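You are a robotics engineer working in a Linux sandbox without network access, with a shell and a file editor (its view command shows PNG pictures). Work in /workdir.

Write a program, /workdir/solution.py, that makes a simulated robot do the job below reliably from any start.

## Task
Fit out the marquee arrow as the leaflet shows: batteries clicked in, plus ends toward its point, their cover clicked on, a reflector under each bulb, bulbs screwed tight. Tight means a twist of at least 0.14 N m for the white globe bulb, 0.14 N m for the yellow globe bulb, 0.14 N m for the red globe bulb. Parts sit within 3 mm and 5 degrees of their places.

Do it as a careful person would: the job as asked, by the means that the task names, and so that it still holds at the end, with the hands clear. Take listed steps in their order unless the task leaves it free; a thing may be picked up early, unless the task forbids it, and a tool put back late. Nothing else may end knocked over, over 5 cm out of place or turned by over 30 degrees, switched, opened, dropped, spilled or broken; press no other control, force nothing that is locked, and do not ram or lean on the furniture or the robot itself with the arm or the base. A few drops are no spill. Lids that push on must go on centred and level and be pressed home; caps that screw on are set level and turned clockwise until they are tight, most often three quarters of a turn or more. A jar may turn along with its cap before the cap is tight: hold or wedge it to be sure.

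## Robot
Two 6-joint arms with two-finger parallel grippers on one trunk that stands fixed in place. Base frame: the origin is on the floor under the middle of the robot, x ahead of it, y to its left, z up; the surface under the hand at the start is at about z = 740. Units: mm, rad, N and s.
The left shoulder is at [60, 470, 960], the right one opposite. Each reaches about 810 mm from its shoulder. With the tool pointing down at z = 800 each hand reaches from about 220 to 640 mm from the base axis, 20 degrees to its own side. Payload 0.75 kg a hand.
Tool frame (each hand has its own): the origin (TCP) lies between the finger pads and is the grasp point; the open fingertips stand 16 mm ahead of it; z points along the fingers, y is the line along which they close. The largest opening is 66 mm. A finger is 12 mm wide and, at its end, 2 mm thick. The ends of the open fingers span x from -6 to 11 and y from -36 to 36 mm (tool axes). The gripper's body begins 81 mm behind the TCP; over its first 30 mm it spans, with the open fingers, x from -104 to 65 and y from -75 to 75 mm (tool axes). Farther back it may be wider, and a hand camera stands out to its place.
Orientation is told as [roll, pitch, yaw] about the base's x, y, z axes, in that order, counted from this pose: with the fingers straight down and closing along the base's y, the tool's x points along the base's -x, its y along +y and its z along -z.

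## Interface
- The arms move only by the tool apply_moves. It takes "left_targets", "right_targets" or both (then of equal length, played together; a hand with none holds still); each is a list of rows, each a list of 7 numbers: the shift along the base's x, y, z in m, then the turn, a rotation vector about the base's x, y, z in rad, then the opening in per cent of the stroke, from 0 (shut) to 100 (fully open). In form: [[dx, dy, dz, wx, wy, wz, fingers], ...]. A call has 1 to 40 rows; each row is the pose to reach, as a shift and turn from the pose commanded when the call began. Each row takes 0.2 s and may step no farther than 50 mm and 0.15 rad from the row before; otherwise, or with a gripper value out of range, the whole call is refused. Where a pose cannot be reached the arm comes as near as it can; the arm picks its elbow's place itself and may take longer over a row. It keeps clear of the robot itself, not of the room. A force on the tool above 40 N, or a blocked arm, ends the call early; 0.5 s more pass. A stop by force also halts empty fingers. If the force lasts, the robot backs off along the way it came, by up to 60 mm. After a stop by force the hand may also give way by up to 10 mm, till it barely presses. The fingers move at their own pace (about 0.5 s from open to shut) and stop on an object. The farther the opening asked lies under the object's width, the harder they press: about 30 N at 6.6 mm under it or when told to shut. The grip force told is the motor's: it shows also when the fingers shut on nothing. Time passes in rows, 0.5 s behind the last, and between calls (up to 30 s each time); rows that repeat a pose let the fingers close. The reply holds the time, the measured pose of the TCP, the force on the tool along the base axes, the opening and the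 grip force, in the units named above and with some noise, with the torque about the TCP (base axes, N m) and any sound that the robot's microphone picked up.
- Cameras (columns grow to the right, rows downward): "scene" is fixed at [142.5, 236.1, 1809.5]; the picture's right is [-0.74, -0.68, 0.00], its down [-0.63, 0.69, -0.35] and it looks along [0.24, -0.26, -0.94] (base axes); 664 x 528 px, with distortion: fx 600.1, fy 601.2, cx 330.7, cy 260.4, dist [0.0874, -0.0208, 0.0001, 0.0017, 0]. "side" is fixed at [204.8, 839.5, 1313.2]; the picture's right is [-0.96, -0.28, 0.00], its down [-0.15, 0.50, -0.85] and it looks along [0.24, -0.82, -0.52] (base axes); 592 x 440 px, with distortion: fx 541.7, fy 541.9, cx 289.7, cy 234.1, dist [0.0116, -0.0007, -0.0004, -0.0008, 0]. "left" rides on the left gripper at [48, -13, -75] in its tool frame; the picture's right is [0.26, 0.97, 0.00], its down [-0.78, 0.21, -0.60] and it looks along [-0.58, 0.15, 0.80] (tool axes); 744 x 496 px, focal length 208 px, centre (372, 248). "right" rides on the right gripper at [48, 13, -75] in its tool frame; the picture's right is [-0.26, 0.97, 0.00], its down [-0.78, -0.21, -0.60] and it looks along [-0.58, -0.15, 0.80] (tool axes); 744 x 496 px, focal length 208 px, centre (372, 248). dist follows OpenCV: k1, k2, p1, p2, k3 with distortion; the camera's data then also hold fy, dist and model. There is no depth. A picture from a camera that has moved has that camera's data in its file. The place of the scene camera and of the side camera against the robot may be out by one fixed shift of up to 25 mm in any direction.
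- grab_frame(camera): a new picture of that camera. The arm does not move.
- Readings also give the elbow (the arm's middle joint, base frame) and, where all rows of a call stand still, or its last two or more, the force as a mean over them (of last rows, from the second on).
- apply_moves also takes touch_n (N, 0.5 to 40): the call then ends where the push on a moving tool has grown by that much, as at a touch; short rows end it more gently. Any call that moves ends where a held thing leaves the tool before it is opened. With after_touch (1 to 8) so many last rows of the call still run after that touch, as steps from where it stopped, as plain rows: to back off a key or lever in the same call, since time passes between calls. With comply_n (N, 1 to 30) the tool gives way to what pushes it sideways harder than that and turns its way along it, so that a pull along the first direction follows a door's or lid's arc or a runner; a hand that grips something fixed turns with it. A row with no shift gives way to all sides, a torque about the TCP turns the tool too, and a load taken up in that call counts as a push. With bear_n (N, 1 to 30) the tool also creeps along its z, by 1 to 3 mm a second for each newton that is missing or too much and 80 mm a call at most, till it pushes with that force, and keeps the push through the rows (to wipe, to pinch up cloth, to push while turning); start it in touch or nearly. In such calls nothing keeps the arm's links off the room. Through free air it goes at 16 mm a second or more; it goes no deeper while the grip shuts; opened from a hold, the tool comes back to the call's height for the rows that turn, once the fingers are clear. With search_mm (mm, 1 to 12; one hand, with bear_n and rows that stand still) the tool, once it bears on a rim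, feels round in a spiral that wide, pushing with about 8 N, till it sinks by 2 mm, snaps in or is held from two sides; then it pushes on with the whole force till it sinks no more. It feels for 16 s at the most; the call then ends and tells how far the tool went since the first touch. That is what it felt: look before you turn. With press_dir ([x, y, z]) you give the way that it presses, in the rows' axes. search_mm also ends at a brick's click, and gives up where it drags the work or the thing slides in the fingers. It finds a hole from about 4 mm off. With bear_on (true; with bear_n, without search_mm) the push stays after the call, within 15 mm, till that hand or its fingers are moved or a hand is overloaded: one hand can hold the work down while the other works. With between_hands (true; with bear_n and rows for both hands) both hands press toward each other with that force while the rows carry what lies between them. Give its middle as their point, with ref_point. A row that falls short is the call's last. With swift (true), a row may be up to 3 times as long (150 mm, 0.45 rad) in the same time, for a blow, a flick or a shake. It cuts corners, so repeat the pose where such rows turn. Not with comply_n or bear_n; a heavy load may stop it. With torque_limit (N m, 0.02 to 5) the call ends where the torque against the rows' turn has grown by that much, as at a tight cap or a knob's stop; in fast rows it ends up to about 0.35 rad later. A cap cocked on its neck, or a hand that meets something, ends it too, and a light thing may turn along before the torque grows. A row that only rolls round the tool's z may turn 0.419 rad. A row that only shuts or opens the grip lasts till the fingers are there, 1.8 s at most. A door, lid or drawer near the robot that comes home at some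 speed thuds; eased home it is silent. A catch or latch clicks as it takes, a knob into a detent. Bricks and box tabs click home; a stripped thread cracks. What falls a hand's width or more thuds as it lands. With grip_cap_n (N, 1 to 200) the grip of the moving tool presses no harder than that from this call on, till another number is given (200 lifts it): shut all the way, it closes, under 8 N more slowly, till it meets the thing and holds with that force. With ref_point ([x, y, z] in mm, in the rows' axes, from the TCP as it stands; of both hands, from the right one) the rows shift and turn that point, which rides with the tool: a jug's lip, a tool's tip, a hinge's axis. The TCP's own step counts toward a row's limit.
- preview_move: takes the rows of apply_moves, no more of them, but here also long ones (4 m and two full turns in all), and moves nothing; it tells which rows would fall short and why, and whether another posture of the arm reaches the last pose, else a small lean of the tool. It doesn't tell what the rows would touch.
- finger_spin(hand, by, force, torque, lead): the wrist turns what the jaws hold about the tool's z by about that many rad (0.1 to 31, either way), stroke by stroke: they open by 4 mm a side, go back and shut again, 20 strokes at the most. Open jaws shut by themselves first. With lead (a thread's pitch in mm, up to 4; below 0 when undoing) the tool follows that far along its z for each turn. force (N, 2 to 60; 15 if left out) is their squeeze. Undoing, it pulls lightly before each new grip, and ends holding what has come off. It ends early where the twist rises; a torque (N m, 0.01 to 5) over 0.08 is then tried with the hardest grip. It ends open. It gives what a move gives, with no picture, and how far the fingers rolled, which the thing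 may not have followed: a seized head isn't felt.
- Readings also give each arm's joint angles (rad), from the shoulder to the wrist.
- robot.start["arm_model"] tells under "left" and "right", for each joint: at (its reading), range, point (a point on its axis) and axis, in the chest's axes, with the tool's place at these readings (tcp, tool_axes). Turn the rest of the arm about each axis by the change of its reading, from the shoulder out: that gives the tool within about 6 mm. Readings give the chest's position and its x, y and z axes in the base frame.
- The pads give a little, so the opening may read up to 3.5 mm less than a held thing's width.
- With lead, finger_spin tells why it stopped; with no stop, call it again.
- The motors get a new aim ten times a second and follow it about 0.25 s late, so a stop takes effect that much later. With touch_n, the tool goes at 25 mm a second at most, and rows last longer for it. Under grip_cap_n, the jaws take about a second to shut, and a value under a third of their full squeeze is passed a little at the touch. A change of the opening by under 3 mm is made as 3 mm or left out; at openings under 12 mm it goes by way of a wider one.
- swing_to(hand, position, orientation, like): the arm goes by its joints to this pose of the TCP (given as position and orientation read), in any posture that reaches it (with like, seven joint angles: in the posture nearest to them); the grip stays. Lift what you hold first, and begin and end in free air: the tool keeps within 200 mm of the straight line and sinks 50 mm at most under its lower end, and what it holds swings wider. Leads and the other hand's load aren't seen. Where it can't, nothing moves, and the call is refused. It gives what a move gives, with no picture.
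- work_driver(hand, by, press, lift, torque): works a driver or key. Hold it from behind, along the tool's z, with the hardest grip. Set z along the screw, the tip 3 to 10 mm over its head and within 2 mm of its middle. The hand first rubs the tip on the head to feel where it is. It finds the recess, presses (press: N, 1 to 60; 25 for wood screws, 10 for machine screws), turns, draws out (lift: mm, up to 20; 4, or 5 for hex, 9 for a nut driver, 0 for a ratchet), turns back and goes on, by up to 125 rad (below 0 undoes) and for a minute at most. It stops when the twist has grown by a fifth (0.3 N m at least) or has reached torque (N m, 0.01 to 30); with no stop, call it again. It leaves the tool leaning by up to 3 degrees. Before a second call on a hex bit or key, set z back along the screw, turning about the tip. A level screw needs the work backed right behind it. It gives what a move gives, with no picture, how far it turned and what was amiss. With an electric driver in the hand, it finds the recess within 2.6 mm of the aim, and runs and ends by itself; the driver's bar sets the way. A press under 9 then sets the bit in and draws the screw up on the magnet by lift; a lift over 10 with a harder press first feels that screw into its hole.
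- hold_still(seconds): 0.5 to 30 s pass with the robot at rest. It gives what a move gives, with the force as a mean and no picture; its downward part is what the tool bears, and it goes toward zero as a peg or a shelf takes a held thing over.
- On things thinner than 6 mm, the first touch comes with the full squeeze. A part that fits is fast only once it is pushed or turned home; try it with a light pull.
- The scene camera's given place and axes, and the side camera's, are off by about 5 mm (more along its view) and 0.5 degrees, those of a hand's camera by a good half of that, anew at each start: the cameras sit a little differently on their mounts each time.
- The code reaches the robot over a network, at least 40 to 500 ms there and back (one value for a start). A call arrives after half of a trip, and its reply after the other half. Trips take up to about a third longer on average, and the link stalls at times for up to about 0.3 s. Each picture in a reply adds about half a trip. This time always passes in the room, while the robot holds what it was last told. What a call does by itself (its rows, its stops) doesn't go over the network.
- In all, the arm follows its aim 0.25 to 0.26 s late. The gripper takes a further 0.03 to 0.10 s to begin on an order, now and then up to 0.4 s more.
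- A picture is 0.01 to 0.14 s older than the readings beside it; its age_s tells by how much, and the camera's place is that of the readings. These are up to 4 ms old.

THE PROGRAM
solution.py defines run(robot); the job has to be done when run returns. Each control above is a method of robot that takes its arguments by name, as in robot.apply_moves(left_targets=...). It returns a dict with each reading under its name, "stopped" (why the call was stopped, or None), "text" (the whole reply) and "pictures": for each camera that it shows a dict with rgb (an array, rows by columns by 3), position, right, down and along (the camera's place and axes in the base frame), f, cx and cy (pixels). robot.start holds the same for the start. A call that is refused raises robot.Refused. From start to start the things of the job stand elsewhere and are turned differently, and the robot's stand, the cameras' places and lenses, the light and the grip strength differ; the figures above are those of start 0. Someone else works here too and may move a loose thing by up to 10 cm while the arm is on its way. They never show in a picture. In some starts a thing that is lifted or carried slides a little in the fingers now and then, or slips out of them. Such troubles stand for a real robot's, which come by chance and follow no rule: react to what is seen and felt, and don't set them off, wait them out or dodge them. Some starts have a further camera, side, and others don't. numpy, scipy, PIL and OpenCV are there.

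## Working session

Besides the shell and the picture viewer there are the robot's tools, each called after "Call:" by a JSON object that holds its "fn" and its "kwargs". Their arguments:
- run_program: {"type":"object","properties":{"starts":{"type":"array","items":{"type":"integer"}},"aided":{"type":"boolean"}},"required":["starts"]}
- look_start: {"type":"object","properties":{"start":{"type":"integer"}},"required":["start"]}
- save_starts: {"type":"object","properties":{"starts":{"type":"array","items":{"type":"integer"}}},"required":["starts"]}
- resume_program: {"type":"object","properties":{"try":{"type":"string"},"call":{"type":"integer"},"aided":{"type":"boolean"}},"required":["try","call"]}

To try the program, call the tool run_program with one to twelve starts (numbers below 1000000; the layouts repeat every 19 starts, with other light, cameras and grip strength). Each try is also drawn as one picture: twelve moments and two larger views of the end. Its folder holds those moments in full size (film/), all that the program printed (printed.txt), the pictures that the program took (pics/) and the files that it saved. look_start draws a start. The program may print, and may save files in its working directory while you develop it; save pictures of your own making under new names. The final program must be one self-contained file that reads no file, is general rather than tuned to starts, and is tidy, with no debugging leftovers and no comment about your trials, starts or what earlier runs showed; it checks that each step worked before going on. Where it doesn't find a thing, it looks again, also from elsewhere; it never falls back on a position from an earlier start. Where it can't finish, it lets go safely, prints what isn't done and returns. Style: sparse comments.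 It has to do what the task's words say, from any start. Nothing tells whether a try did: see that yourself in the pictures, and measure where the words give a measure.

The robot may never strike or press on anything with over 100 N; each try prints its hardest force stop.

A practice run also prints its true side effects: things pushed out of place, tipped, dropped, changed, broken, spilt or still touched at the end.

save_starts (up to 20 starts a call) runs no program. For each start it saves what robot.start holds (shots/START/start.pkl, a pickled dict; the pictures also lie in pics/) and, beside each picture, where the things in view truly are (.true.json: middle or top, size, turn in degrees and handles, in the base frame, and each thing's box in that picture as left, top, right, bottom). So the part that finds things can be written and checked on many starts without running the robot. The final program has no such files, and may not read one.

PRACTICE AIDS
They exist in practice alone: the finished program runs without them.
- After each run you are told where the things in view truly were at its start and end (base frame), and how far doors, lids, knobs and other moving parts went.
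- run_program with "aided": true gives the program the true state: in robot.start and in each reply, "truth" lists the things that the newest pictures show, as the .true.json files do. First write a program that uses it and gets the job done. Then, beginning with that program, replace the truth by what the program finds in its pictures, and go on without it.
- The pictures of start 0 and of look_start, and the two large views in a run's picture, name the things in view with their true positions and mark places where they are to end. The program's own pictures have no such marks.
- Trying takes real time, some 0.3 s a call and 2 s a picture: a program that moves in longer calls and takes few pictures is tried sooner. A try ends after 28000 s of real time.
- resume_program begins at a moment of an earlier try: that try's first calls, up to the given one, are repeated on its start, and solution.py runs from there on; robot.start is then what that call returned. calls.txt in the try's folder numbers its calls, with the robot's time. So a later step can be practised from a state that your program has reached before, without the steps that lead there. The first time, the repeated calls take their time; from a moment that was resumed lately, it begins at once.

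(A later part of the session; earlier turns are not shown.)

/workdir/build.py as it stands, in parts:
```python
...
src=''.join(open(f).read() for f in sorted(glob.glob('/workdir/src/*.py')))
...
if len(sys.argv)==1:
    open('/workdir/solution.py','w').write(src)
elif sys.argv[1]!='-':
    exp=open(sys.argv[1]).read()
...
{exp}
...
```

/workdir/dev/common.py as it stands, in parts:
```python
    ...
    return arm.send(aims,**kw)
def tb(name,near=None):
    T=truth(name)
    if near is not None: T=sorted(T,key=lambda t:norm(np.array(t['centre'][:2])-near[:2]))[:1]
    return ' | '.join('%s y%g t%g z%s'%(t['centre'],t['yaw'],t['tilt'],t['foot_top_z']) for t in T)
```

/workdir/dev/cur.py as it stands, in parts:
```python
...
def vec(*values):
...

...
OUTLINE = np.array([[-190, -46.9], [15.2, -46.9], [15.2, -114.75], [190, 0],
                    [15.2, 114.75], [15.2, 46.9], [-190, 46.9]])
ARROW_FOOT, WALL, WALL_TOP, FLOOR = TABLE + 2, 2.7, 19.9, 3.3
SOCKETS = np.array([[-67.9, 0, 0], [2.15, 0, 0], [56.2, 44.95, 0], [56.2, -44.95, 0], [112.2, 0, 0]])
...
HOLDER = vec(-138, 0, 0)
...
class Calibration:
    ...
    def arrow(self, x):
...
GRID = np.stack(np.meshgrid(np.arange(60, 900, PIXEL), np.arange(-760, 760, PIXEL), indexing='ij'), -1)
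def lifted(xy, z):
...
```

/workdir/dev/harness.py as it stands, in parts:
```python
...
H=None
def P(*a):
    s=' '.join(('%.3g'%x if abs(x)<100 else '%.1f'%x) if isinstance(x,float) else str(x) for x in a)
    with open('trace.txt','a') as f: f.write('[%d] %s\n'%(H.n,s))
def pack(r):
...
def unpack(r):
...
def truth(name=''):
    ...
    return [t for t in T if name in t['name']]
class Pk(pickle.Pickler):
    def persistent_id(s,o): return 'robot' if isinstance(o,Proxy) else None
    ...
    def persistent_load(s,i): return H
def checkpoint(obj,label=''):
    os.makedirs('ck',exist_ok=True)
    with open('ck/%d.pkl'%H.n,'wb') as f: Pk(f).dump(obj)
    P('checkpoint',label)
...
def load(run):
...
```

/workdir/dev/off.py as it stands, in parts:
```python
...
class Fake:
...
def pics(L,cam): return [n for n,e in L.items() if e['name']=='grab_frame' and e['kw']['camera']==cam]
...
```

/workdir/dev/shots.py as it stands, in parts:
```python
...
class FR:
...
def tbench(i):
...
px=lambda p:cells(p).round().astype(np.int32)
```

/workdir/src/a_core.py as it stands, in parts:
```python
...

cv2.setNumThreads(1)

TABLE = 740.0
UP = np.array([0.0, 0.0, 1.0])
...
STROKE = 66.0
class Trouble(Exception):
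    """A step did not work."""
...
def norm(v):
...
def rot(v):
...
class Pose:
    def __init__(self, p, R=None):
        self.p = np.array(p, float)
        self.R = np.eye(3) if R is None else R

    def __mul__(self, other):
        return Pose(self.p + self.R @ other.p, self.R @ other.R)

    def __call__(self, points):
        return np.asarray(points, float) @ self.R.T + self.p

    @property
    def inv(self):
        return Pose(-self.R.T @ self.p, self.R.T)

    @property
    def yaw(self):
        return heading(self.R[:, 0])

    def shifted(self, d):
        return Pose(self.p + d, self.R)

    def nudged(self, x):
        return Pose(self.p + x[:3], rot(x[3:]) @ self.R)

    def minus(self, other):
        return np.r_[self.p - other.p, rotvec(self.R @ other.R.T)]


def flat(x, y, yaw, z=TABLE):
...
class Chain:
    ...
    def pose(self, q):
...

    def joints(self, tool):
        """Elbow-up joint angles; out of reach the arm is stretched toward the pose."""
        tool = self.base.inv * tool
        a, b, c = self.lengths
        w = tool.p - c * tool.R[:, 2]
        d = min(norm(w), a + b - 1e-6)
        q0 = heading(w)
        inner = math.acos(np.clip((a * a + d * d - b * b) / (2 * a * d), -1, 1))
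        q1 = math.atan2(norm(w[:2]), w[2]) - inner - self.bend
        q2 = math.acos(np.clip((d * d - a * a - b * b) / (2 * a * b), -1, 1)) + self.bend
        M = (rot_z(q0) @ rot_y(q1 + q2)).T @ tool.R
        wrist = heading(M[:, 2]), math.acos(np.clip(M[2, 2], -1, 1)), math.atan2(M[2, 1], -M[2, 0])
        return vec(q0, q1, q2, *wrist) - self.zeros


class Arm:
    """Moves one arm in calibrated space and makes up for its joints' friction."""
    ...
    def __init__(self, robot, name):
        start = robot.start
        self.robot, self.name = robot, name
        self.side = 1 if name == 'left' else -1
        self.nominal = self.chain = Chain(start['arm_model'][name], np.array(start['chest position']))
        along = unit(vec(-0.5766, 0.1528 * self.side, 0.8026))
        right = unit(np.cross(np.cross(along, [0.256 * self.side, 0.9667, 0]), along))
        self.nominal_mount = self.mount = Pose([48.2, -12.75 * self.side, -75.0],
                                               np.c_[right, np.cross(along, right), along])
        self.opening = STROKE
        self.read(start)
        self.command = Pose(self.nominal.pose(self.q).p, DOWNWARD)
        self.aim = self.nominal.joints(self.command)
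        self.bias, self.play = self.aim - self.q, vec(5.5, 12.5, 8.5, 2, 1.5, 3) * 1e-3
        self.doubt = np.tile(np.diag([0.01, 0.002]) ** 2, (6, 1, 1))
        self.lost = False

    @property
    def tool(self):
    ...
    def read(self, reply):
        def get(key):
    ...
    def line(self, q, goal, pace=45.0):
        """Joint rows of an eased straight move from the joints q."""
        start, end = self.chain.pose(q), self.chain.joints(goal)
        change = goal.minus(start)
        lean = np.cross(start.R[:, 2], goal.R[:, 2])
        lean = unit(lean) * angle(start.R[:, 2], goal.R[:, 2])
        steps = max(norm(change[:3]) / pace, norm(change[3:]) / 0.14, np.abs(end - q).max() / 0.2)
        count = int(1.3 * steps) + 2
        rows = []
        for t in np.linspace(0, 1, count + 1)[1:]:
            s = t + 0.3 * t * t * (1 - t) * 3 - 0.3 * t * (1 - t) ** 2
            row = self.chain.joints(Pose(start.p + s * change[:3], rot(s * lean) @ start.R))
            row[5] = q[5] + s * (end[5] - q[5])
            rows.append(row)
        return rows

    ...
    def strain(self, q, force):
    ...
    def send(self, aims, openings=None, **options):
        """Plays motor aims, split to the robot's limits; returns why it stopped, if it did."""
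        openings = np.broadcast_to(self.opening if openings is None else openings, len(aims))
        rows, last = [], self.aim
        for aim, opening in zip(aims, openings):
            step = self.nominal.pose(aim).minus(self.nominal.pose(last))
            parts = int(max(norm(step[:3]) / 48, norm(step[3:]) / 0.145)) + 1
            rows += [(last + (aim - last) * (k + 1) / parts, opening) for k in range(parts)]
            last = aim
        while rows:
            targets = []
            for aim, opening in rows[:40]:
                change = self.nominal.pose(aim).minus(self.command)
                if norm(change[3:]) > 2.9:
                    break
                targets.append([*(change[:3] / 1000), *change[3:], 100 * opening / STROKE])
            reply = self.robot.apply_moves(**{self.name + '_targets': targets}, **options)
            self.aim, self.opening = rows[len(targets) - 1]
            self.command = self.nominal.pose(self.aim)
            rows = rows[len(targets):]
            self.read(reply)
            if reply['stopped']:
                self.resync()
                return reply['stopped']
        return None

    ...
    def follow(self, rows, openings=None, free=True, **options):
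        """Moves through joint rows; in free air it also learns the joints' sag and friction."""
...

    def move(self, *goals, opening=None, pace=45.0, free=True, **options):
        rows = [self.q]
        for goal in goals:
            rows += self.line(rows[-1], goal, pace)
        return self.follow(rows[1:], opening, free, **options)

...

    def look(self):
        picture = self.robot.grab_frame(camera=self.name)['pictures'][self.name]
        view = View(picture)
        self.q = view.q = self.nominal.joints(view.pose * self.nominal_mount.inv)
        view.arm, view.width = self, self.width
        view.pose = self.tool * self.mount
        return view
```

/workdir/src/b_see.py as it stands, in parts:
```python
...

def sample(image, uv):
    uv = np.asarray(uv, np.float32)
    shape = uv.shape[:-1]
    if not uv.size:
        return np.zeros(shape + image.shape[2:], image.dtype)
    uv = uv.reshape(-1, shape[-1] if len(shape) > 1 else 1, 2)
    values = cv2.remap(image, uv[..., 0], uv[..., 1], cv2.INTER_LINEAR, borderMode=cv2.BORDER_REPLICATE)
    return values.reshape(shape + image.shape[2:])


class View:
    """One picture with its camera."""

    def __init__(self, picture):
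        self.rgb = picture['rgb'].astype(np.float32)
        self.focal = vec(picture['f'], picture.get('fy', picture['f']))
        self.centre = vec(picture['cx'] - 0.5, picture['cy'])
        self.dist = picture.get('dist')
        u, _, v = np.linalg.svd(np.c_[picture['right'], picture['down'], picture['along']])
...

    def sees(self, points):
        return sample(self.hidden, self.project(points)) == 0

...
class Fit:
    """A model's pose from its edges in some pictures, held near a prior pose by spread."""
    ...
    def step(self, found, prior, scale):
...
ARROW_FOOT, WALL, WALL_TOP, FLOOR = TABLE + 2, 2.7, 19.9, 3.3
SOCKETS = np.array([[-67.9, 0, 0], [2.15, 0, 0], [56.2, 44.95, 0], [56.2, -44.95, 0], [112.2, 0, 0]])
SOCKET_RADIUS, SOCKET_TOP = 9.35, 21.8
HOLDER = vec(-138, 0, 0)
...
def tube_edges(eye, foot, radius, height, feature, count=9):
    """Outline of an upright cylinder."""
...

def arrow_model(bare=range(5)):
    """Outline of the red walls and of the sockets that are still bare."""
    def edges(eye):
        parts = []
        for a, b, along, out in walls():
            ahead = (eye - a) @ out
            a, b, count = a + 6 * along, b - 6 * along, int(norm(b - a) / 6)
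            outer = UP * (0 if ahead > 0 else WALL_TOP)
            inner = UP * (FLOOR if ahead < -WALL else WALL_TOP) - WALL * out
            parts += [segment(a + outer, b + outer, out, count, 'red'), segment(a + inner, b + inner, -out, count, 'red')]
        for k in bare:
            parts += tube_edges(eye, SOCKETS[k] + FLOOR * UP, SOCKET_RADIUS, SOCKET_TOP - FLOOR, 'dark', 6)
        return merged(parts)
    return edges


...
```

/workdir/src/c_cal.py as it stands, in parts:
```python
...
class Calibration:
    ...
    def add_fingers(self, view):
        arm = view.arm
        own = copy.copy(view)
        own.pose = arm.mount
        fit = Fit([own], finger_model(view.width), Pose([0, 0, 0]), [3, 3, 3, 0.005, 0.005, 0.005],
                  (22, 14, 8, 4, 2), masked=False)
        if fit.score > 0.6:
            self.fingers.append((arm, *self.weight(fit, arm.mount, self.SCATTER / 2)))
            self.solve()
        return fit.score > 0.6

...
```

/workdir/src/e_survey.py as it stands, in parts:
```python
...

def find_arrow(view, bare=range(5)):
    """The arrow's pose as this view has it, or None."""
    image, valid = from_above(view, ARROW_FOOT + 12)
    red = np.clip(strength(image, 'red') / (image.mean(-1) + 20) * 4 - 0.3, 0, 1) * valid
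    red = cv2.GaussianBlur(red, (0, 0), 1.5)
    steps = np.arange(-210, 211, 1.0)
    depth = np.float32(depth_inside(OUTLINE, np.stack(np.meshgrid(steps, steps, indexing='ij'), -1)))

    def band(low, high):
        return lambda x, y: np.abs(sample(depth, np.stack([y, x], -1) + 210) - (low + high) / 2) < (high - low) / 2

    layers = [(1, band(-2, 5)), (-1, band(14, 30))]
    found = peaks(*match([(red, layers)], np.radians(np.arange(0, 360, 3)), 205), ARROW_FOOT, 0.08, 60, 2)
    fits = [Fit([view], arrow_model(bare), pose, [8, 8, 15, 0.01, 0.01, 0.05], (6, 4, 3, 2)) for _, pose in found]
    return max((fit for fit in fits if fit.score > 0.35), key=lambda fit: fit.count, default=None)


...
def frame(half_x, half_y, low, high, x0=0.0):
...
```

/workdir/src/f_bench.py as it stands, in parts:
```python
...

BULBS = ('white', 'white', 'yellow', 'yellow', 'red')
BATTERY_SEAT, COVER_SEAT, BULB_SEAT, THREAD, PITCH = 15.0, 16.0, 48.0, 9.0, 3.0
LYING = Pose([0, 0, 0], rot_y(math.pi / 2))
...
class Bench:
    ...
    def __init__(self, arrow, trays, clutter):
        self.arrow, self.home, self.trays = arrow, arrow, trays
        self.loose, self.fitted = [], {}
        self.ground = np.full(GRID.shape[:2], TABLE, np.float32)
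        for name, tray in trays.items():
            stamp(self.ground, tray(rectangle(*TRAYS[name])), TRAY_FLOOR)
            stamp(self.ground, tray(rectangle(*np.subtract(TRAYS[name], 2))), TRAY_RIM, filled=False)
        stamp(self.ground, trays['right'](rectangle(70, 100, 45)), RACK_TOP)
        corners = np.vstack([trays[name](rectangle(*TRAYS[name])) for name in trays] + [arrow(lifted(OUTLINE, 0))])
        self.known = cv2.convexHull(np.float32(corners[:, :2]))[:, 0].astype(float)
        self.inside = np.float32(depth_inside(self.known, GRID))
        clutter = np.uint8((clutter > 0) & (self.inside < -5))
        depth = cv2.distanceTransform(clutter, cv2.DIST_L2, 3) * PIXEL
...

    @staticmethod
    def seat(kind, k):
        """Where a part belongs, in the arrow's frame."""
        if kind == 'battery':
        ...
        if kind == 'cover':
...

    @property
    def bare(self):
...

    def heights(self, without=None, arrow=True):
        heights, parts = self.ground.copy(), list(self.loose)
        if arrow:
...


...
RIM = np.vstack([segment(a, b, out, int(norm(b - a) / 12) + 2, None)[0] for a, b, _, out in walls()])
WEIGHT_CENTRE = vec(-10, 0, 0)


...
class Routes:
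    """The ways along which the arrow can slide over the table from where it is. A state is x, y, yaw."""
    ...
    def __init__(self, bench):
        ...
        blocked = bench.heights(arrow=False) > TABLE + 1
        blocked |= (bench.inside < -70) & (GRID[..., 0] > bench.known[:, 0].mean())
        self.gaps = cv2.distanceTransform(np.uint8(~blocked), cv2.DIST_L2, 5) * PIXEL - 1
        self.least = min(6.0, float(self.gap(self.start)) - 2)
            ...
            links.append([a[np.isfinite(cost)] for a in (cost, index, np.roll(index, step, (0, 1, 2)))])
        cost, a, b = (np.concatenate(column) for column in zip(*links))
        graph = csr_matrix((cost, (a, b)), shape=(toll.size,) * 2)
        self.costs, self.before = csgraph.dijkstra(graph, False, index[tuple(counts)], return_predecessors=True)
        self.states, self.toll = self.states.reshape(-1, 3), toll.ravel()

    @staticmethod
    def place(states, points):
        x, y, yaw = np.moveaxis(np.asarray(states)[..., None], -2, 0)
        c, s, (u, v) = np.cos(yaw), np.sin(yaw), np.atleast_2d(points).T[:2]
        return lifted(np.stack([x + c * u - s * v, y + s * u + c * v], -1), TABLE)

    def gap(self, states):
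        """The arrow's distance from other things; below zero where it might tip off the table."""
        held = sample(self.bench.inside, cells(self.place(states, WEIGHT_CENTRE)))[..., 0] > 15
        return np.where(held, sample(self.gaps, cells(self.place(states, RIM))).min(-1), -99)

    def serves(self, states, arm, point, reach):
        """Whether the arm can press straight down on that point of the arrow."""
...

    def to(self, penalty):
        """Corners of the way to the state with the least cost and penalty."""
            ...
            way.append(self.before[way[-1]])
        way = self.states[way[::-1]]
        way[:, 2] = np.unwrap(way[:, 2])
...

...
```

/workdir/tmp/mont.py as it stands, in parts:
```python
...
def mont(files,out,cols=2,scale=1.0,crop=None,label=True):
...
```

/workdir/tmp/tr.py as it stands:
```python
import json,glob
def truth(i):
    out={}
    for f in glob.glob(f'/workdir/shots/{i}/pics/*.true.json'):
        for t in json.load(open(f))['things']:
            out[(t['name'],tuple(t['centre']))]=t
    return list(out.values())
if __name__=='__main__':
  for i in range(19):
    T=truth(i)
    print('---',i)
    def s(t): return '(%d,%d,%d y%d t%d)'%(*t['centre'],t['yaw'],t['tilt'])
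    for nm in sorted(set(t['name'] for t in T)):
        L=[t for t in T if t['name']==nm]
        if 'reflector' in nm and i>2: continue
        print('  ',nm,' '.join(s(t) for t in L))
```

View /workdir/tmp/m.png

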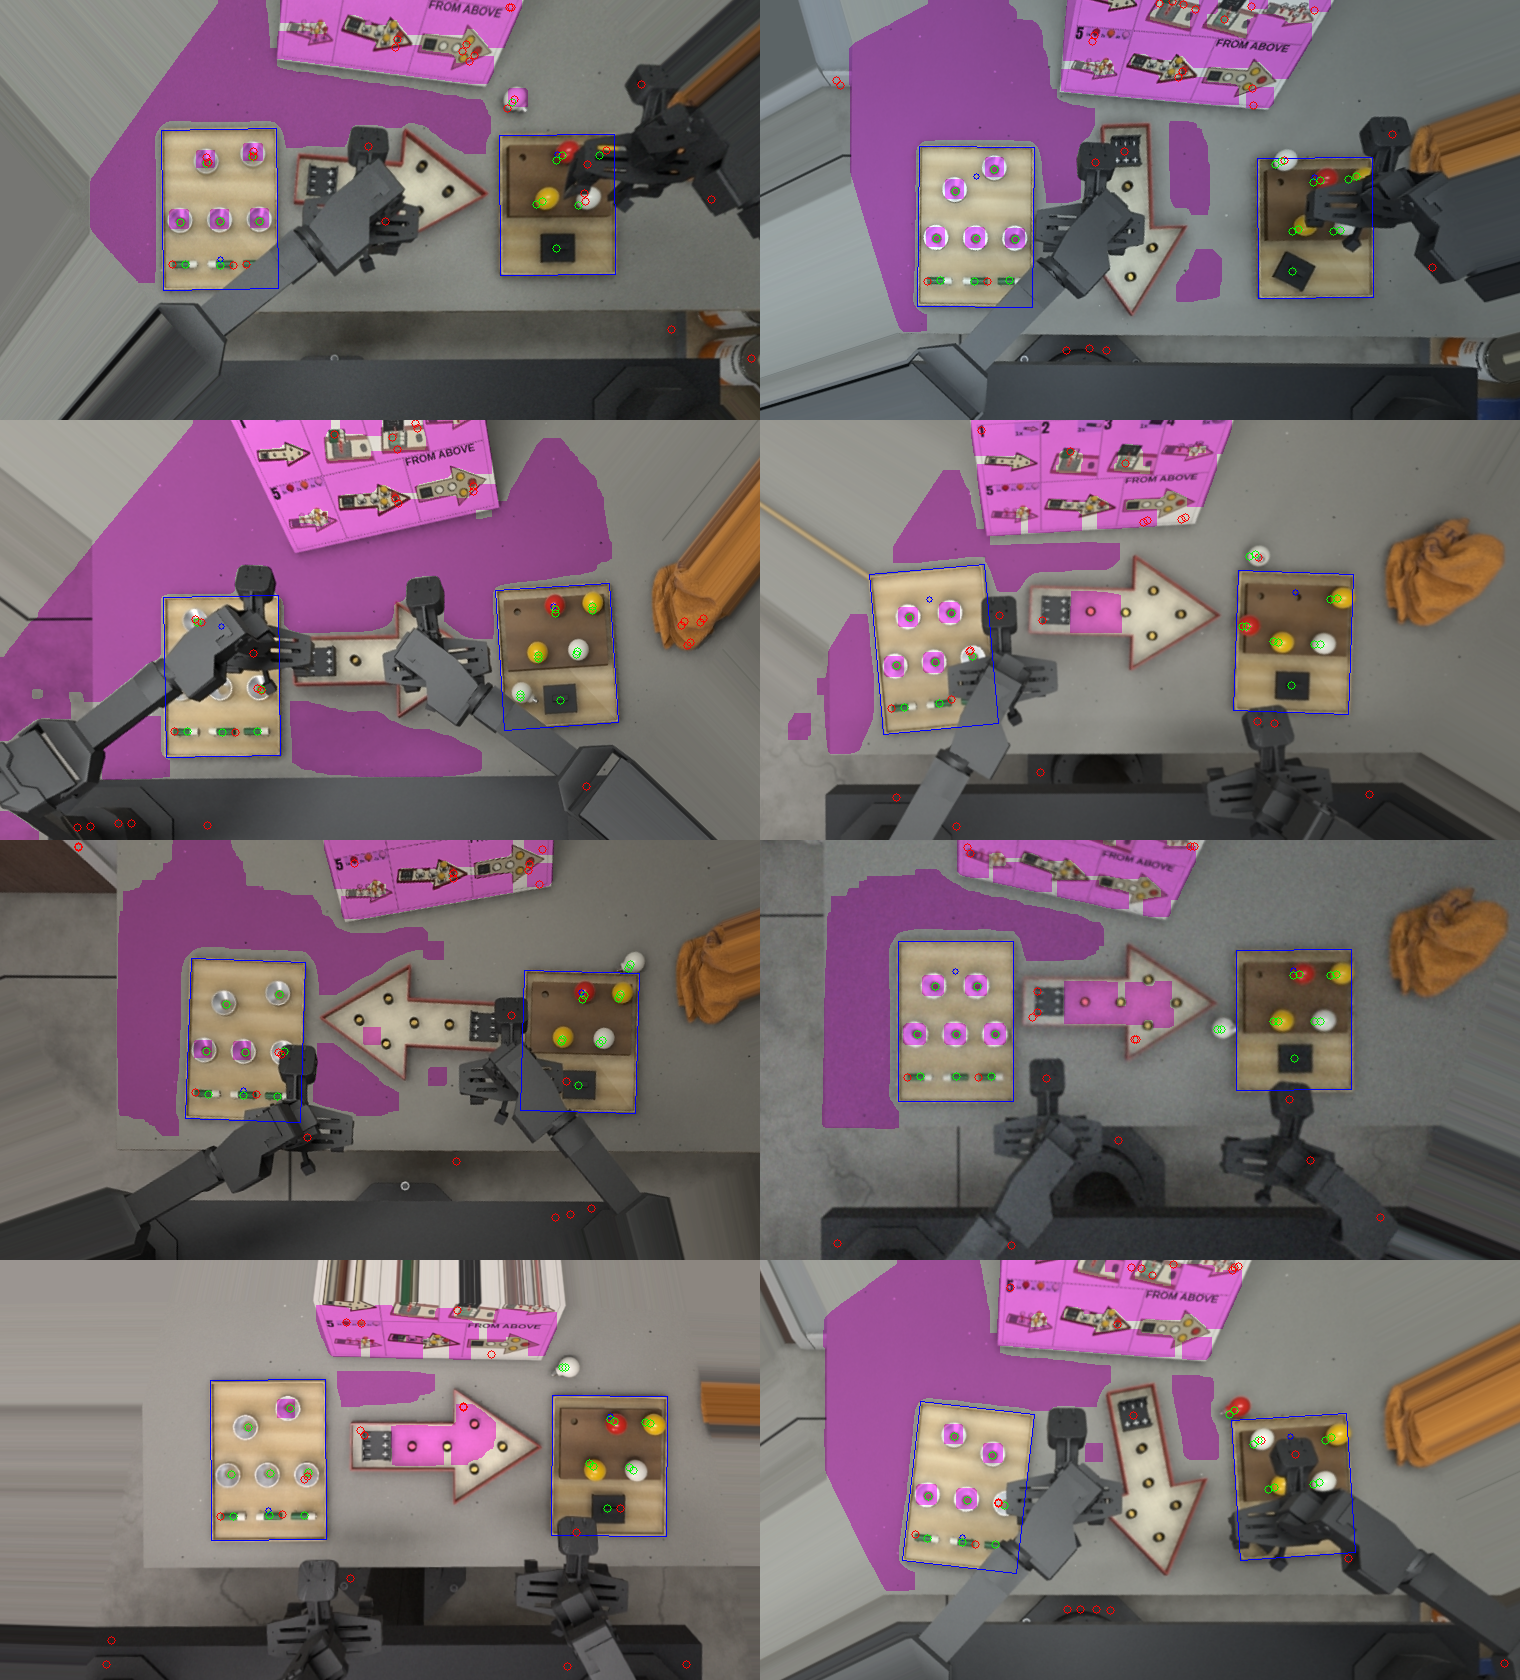

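```bash
cd /workdir; python3 - <<'E'
s=open('src/b_see.py').read()
a=s.index("def sample(");b=s.index("class View")
s=s[:a]+'''def sample(image, uv):
    uv = np.asarray(uv, np.float32)
    count, width = uv.size // 2, int(uv.size ** 0.5) + 1
    square = np.resize(uv, (count // width + 1, width, 2))
    values = cv2.remap(image, square, None, cv2.INTER_LINEAR, borderMode=cv2.BORDER_REPLICATE)
    return values.reshape((-1,) + image.shape[2:])[:count].reshape(uv.shape[:-1] + image.shape[2:])


'''+s[b:]
open('src/b_see.py','w').write(s)
E
python3 build.py -; ./py tmp/a.py
```

```text
0 4s 0:2(453,-73,-42) 2:1(383,57,39) 3:1(363,-123,39)
1 3s 1:1(376,80,4) 3:1(306,-30,4)
2 4s 0:1(287,-97,-133) 2:1(367,43,-148) 3:1(317,-27,-148)
3 4s 1:1(423,-60,-45) 2:1(303,80,-45) 3:1(333,-10,-45)
4 4s 1:1(363,-50,-52) 2:1(263,50,-45) 3:1(283,20,-45)
5 4s 1:1(368,-51,-51) 2:1(268,59,-44) 3:1(298,19,-44)
6 3s 1:1(424,111,27) 3:1(344,-19,-39)
7 3s 1:1(381,81,9) 3:1(321,-39,1)
8 4s 0:1(278,-83,-143) 2:1(378,-3,-196) 3:1(368,-23,164)
9 4s 0:1(472,18,19) 2:1(412,18,19) 2:2(362,-62,101) 3:1(412,-72,124)
10 5s 0:1(555,31,-83) 1:1(535,-9,-1) 2:1(425,71,58) 3:1(415,-29,58) 3:3(485,-19,216)
11 5s 0:1(402,87,202) 1:1(322,27,-210) 2:1(402,17,150) 3:1(372,-23,165) 3:1(422,-23,165)
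12 3s 1:1(412,105,25) 3:1(342,-15,-41)
13 6s 0:1(467,-113,-52) 2:1(397,-73,-45) 2:1(367,-13,-37) 2:1(367,-43,14) 2:1(387,-113,89) 2:2(357,-73,112) 3:1(407,-93,112)
14 4s 0:1(284,94,-221) 2:1(344,74,131) 3:1(374,-36,153)
15 4s 0:1(408,71,209) 1:1(338,-9,-203) 2:1(428,71,202) 3:1(368,-19,-195)
16 4s 1:1(422,107,27) 3:1(352,-13,27) 3:2(322,-13,-32)
17 3s 1:1(389,84,14) 3:1(329,-46,0)
18 4s 1:2(413,-97,-61) 2:1(283,53,-31) 3:1(263,23,-31)
```

View /workdir/tmp/m.png

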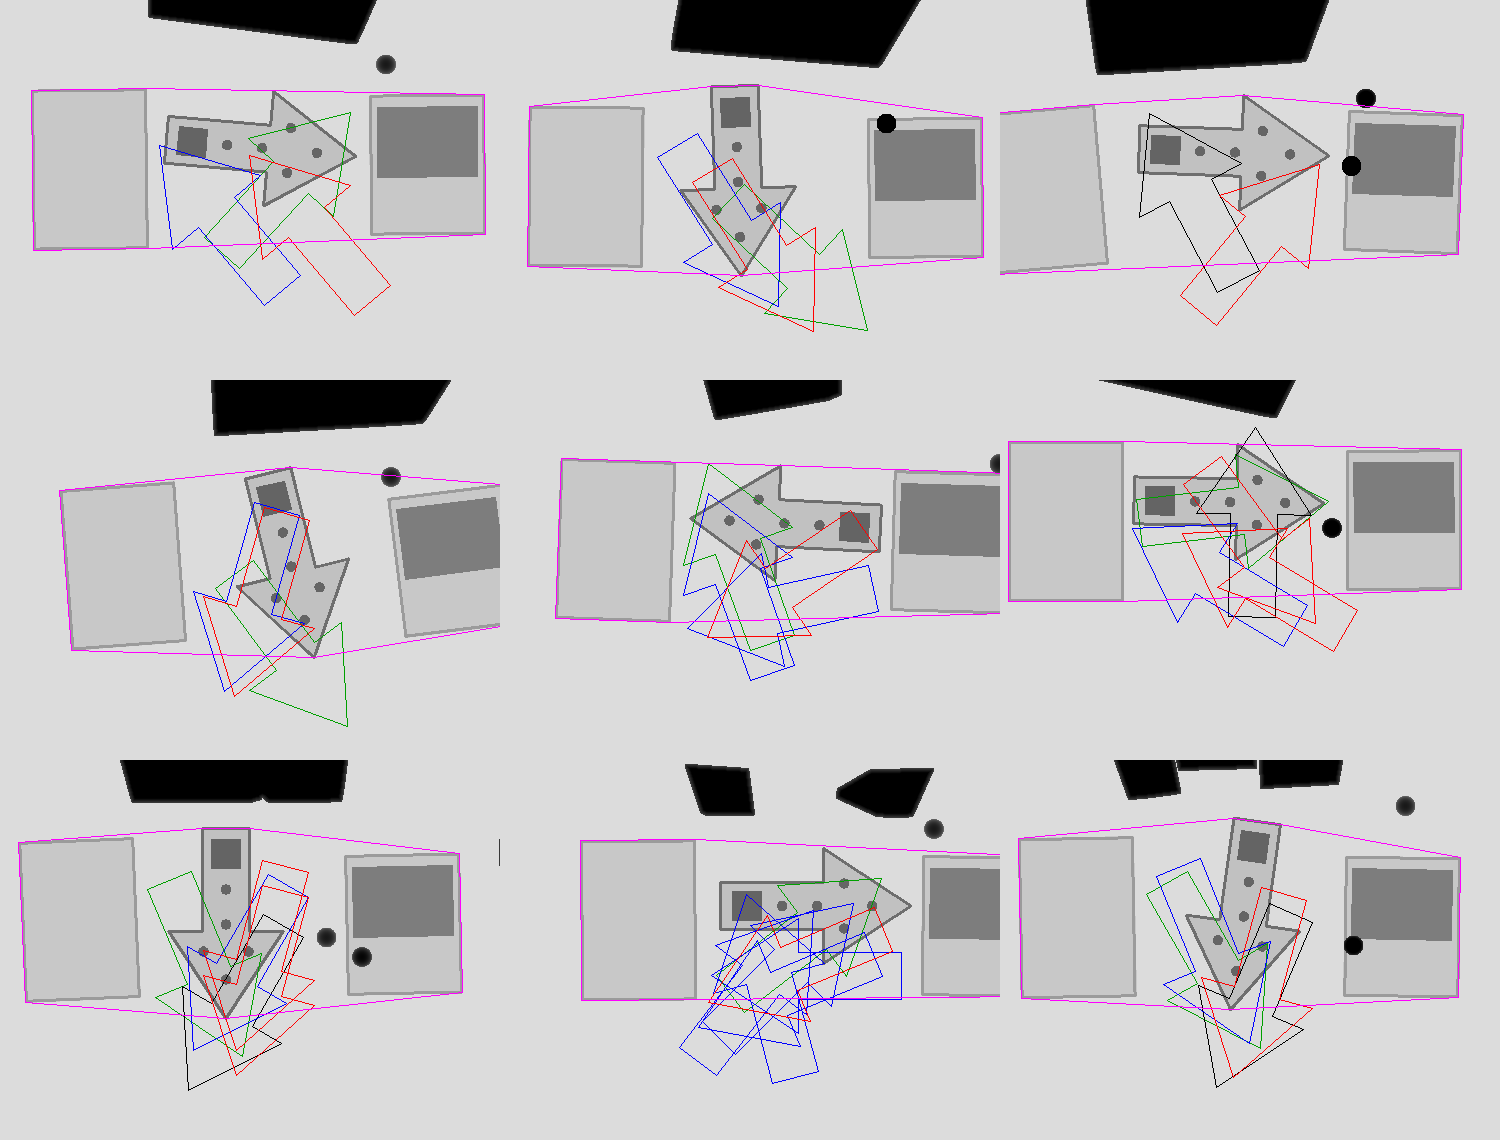

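```bash
cd /workdir; python3 - <<'E'
s=open('src/f_bench.py').read()
s=s.replace("""        blocked |= (bench.inside < -70) & (GRID[..., 0] > bench.known[:, 0].mean())
""","""        blocked |= bench.inside < np.where(GRID[..., 0] > bench.known[:, 0].mean(), -60, -OVERHANG)
""")
s=s.replace("WEIGHT_CENTRE = vec(-10, 0, 0)\n","WEIGHT_CENTRE, OVERHANG = vec(-10, 0, 0), 125\n")
s=s.replace("[..., 0] > 15\n","[..., 0] > 25\n")
a=s.index("        cost, a, b = (np.conc");b=s.index("    @staticmethod\n    def place")
s=s[:a]+'''        cost, a, b = (np.concatenate(column) for column in zip(*links))
        self.links = np.r_[cost, cost], np.r_[a, b], np.r_[b, a]
        self.states, self.toll = self.states.reshape(-1, 3), toll.ravel()
        self.costs, self.before = self.spread(np.where(index == index[tuple(counts)], 0, np.inf).ravel())

    def spread(self, prices):
        """For each state the least sum of a way's cost and the price at its end; and the next state on it."""
        count, ends, (cost, a, b) = len(prices), np.flatnonzero(np.isfinite(prices)), self.links
        graph = csr_matrix((np.r_[cost, prices[ends] + 1], (np.r_[a, np.full(len(ends), count)], np.r_[b, ends])),
                           shape=(count + 1,) * 2)
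        return [column[:count] for column in csgraph.dijkstra(graph, indices=count, return_predecessors=True)]

'''+s[b:]
a=s.index("    def to(self, penalty)");b=s.index("        way = self.states[way[::-1]]")
s=s[:a]+'''    def toward(self, goals):
        """Corners of the way to the first of some sets of states, with an eye on the later ones."""
        prices = np.zeros(len(self.states))
        for goal in goals[:0:-1]:
            if np.isfinite(self.costs[goal]).any():
                prices = np.where(goal, prices + 3 * self.toll, np.inf)
                prices = np.minimum(prices, self.spread(prices)[0] + 250)
        total = np.where(goals[0], self.costs + prices + 10 * self.toll, np.inf)
        if not np.isfinite(total.min()):
            raise Trouble('the arrow cannot be slid into reach')
        way = [int(np.argmin(total))]
        while self.before[way[-1]] < len(total):
            way.append(self.before[way[-1]])
'''+s[b:]
open('src/f_bench.py','w').write(s)
E
python3 build.py -; cat > tmp/a.py <<'E'
from shots import *
ims=[]
for i in range(19):
    B,v,(L,R)=tbench(i);t0=time.time()
    im=cv2.cvtColor(np.uint8(np.clip(220-(B.heights()-740)*5,0,255)),cv2.COLOR_GRAY2BGR)
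    needs=[(L,HOLDER,577,0),(R,HOLDER,577,1)]+[(L,s,650,2) for s in SOCKETS]+[(R,s,577,3) for s in SOCKETS[::-1]];out=[]
    try:
        while needs:
            r=Routes(B);n=needs[0][3]
            done=[x for x in needs if x[3]==n and r.serves(r.start,x[0],x[1],x[2]+8)]
            if done: needs=[x for x in needs if not any(x is d for d in done)];continue
            home=np.linalg.norm(r.place(r.states,[[-150,0],[150,0]])-B.home([[-150,0,0],[150,0,0]]),axis=-1).max(1)<20
            c=r.toward([r.serves(r.states,*x[:3]) for x in needs]+[home]);B.arrow=flat(*c[-1],ARROW_FOOT);out.append('%d:%d(%d,%d,%d)'%(n,len(c)-1,c[-1][0],c[-1][1],np.degrees(c[-1][2])))
            cv2.polylines(im,[px(B.arrow(lifted(OUTLINE,0)))],True,[(0,160,0),(0,0,0),(255,0,0),(0,0,255)][n],1)
    except Trouble as e: out.append('FAIL%d'%n)
    print(i,'%.0fs'%(time.time()-t0),' '.join(out));cv2.polylines(im,[px(B.known)],True,(255,0,255));ims.append(im[::-1,::-1][70:,190:-170].copy())
mont([ims[k] for k in(0,2,6,8,9,10,11,13,15)],'tmp/m.png',3)
E
./py tmp/a.py
```

```text
0 3s 0:2(463,57,17) 3:1(403,-43,-57)
1 3s 1:1(356,-40,-198)
2 4s 0:1(297,-107,-125) 2:2(387,-57,-178)
3 4s 1:1(423,30,0) 3:1(423,-20,-82)
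4 4s 1:1(343,-40,-52) 2:1(323,0,-52)
5 4s 1:1(348,-21,-44) 2:1(318,-1,-44)
6 4s 1:1(434,51,-2) 3:1(354,-9,-54)
7 4s 1:2(341,-19,-43) 2:1(321,1,-57)
8 4s 0:1(298,-103,-128) 2:1(378,-63,-173)
9 4s 0:1(472,18,19) 2:3(422,-92,131)
10 6s 0:1(525,1,-1) 2:4(445,41,-106) 3:1(415,-19,-106) 3:4(475,-29,-8)
11 6s 0:1(382,57,202) 1:3(342,57,-225) 2:2(402,-13,150) 3:1(412,-33,172)
12 4s 1:2(392,-35,-41) 2:1(332,5,-49)
13 5s 0:1(387,-133,-90) 2:1(457,-33,-180) 3:1(447,-133,-112)
14 4s 0:1(294,104,-229) 2:1(394,-36,160)
15 6s 0:1(398,81,202) 1:2(388,-9,-218) 2:1(418,-29,149) 3:1(438,-49,172)
16 5s 1:1(422,-3,-25) 2:2(352,67,-100) 3:2(392,-3,-32)
17 4s 1:1(359,-16,-37) 2:1(329,4,-52)
18 3s 1:1(343,-67,-188)
```

```bash
cd /workdir; python3 - <<'E'
s=open('build.py').read()
s=s.replace("""    open('/workdir/solution.py','w').write(src)
""","""    open('/workdir/solution.py','w').write(''.join(l for l in src.splitlines(True) if not l.rstrip().endswith('#D')))
""")
open('build.py','w').write(s)

s=open('src/a_core.py').read()
s=s.replace("cv2.setNumThreads(1)\n","from harness import P, checkpoint, tb  #D\ncv2.setNumThreads(1)\n")
s=s.replace("d = min(norm(w), a + b - 1e-6)","d = min(norm(w), a + b - slack)").replace("def joints(self, tool):","def joints(self, tool, slack=1e-6):")
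s=s.replace("start, end = self.chain.pose(q), self.chain.joints(goal)","start, end = self.chain.pose(q), self.chain.joints(goal, 3.0)")
s=s.replace("rot(s * lean) @ start.R))\n","rot(s * lean) @ start.R), 3.0)\n")
s=s.replace("""            parts = int(max(norm(step[:3]) / 48, norm(step[3:]) / 0.145)) + 1
""","""            rolls = np.abs(aim - last)[:5].max() < 1e-9
            parts = int(max(norm(step[:3]) / 48, norm(step[3:]) / (0.4 if rolls else 0.145))) + 1
""")
s=s.replace("""        rows, last = [], self.aim
        for aim, opening in zip""","""        rows, last, self.heard = [], self.aim, ''
        for aim, opening in zip""")
s=s.replace("""            self.read(reply)
            if reply['stopped']:""","""            self.read(reply)
            self.heard += ' '.join(line for line in reply['text'].splitlines() if line.startswith('heard'))
            if reply['stopped']:""")
s=s.replace("""        self.lost = False

    @property""","""        self.lost, self.heard, self.grey = False, '', None

    @property""")
a=s.index("    def move(self, *goals");b=s.index("    def look(self)")
s=s[:a]+'''    def move(self, *goals, opening=None, pace=45.0, free=True):
        rows = [self.q]
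        for goal in goals:
            rows += self.line(rows[-1], goal, pace)
        stopped = self.follow(rows[1:], opening, free)
        if stopped:
            raise Trouble(stopped)

    def settle(self, goal, within=0.6, tries=4):
        """Corrects the pose until the tool is within so many mm of the goal."""
        for _ in range(tries):
            error = self.tool.minus(goal)
            if norm(error[:3] * [1, 1, 0.5]) + 30 * norm(error[3:]) < within + 0.15:
                break
            self.move(goal, pace=12.0)

    def bear(self, q, force):
        """Presses with a force from where the joints q would put the tool."""
        aim = q + self.bias + self.strain(q, force)
        return self.send([(self.aim + aim) / 2, aim])

    def relax(self):
        return self.bear(self.q, np.zeros(3))

    def grip(self, opening, force=200):
        self.send([self.aim] * 2, np.clip(opening, 0, STROKE), grip_cap_n=force)

'''+s[b:]
open('src/a_core.py','w').write(s)

s=open('src/b_see.py').read()
s=s.replace('''def arrow_model(bare=range(5)):
    """Outline of the red walls and of the sockets that are still bare."""''','''def arrow_model(fitted=()):
    """Outline of the red walls and of the sockets, as far as no fitted part hides them."""''')
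s=s.replace('''        for k in bare:
            parts += tube_edges(eye, SOCKETS[k] + FLOOR * UP, SOCKET_RADIUS, SOCKET_TOP - FLOOR, 'dark', 6)
''','''        for k, socket in enumerate(SOCKETS):
            hidden = (('reflector', k) in fitted) + ((BULBS[k], k) in fitted)
            parts += tube_edges(eye, socket + FLOOR * UP, SOCKET_RADIUS, SOCKET_TOP - FLOOR, 'dark', 6)[hidden:]
''')
s=s.replace("SOCKET_RADIUS, SOCKET_TOP =","BULBS = ('white', 'white', 'yellow', 'yellow', 'red')\nSOCKET_RADIUS, SOCKET_TOP =")
s=s.replace('''    def sees(self, points):''','''    def within(self, frame):
        """The same picture, with its camera given in another frame."""
        self.hidden, self.gradients
        view = copy.copy(self)
        view.pose = frame.inv * self.pose
        return view

    def sees(self, points):''').replace("        self.hidden, self.gradients\n","")
open('src/b_see.py','w').write(s)
s=open('src/c_cal.py').read()
s=s.replace("""        own = copy.copy(view)
        own.pose = arm.mount
        fit = Fit([own],""","""        fit = Fit([view.within(view.pose * arm.mount.inv)],""")
open('src/c_cal.py','w').write(s)
s=open('src/e_survey.py').read()
s=s.replace("def find_arrow(view, bare=range(5)):","def find_arrow(view, fitted=()):").replace("arrow_model(bare)","arrow_model(fitted)")
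open('src/e_survey.py','w').write(s)
s=open('src/f_bench.py').read()
s=s.replace("BULBS = ('white', 'white', 'yellow', 'yellow', 'red')\n","")
a=s.index("    @property\n    def bare");b=s.index("    def heights(")
s=s[:a]+s[b:]
s=s.replace("self.loose, self.fitted = [], {}","self.loose, self.fitted = [], set()")
open('src/f_bench.py','w').write(s)
s=open('dev/harness.py').read()
s=s.replace("class Pk(","""def tb(name,near=None):
    if H is None or not getattr(H,'truth',None): return ''
    T=truth({'white':'white g','yellow':'yellow g','red':'red g','battery':'green b','reflector':'silver'}.get(name,name))
    if near is not None: T=sorted(T,key=lambda t:np.linalg.norm(np.array(t['centre'][:2])-near[:2]))[:1]
    return 'TRUE '+' | '.join('%s y%g t%g'%(t['centre'],t['yaw'],t['tilt']) for t in T)
class Pk(""").replace("def P(*a):\n","def P(*a):\n    if not isinstance(H,Proxy): return\n").replace("def checkpoint(obj,label=''):\n","def checkpoint(obj,label=''):\n    if not isinstance(H,Proxy): return\n")
open('dev/harness.py','w').write(s)
E
cat > tmp/a.py <<'E'
from shots import *
a=Arm(FR(4),'right');print(a.chain.lengths,a.chain.base.p,a.chain.limits)
L=load('010_start4');import harness;F=Fake(L)
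for run,cam in(('007_start4','right'),('007_start4','left')):
    L=load(run)
    for n in pics(L,cam)[::3]:
        v=View(unpack(L[n]['r'])['pictures'][cam]);print(cam,n,np.median(v.rgb[470:490,360:385].reshape(-1,3),0),np.percentile(v.rgb.mean(-1),[10,50,90]))
E
python3 build.py -; ./py tmp/a.py
```

```text
[305.85 300.04 199.75] [  60.  -470.   960.1] [[-3.05  3.05]
 [-1.82  1.22]
 [ 0.03  3.11]
 [-3.05  3.05]
 [-1.83  2.2 ]
 [-3.05  3.05]]
right 30 [22. 21. 19.] [ 25.33  71.67 169.33]
right 36 [28. 24. 21.] [ 21.67  91.   187.33]
right 43 [37. 34. 33.] [ 30.67  99.33 188.33]
right 49 [26. 23. 21.] [ 22.    97.67 177.  ]
right 55 [26. 24. 22.] [ 27.33 101.33 179.67]
left 62 [129.5 134.  131. ] [ 29.67 124.67 205.  ]
left 68 [158. 164. 164.] [ 37.67 155.   207.67]
left 74 [172. 180. 181.] [ 37.67 138.67 204.  ]
left 80 [112.  90.  81.] [ 38.67 147.67 208.67]
```

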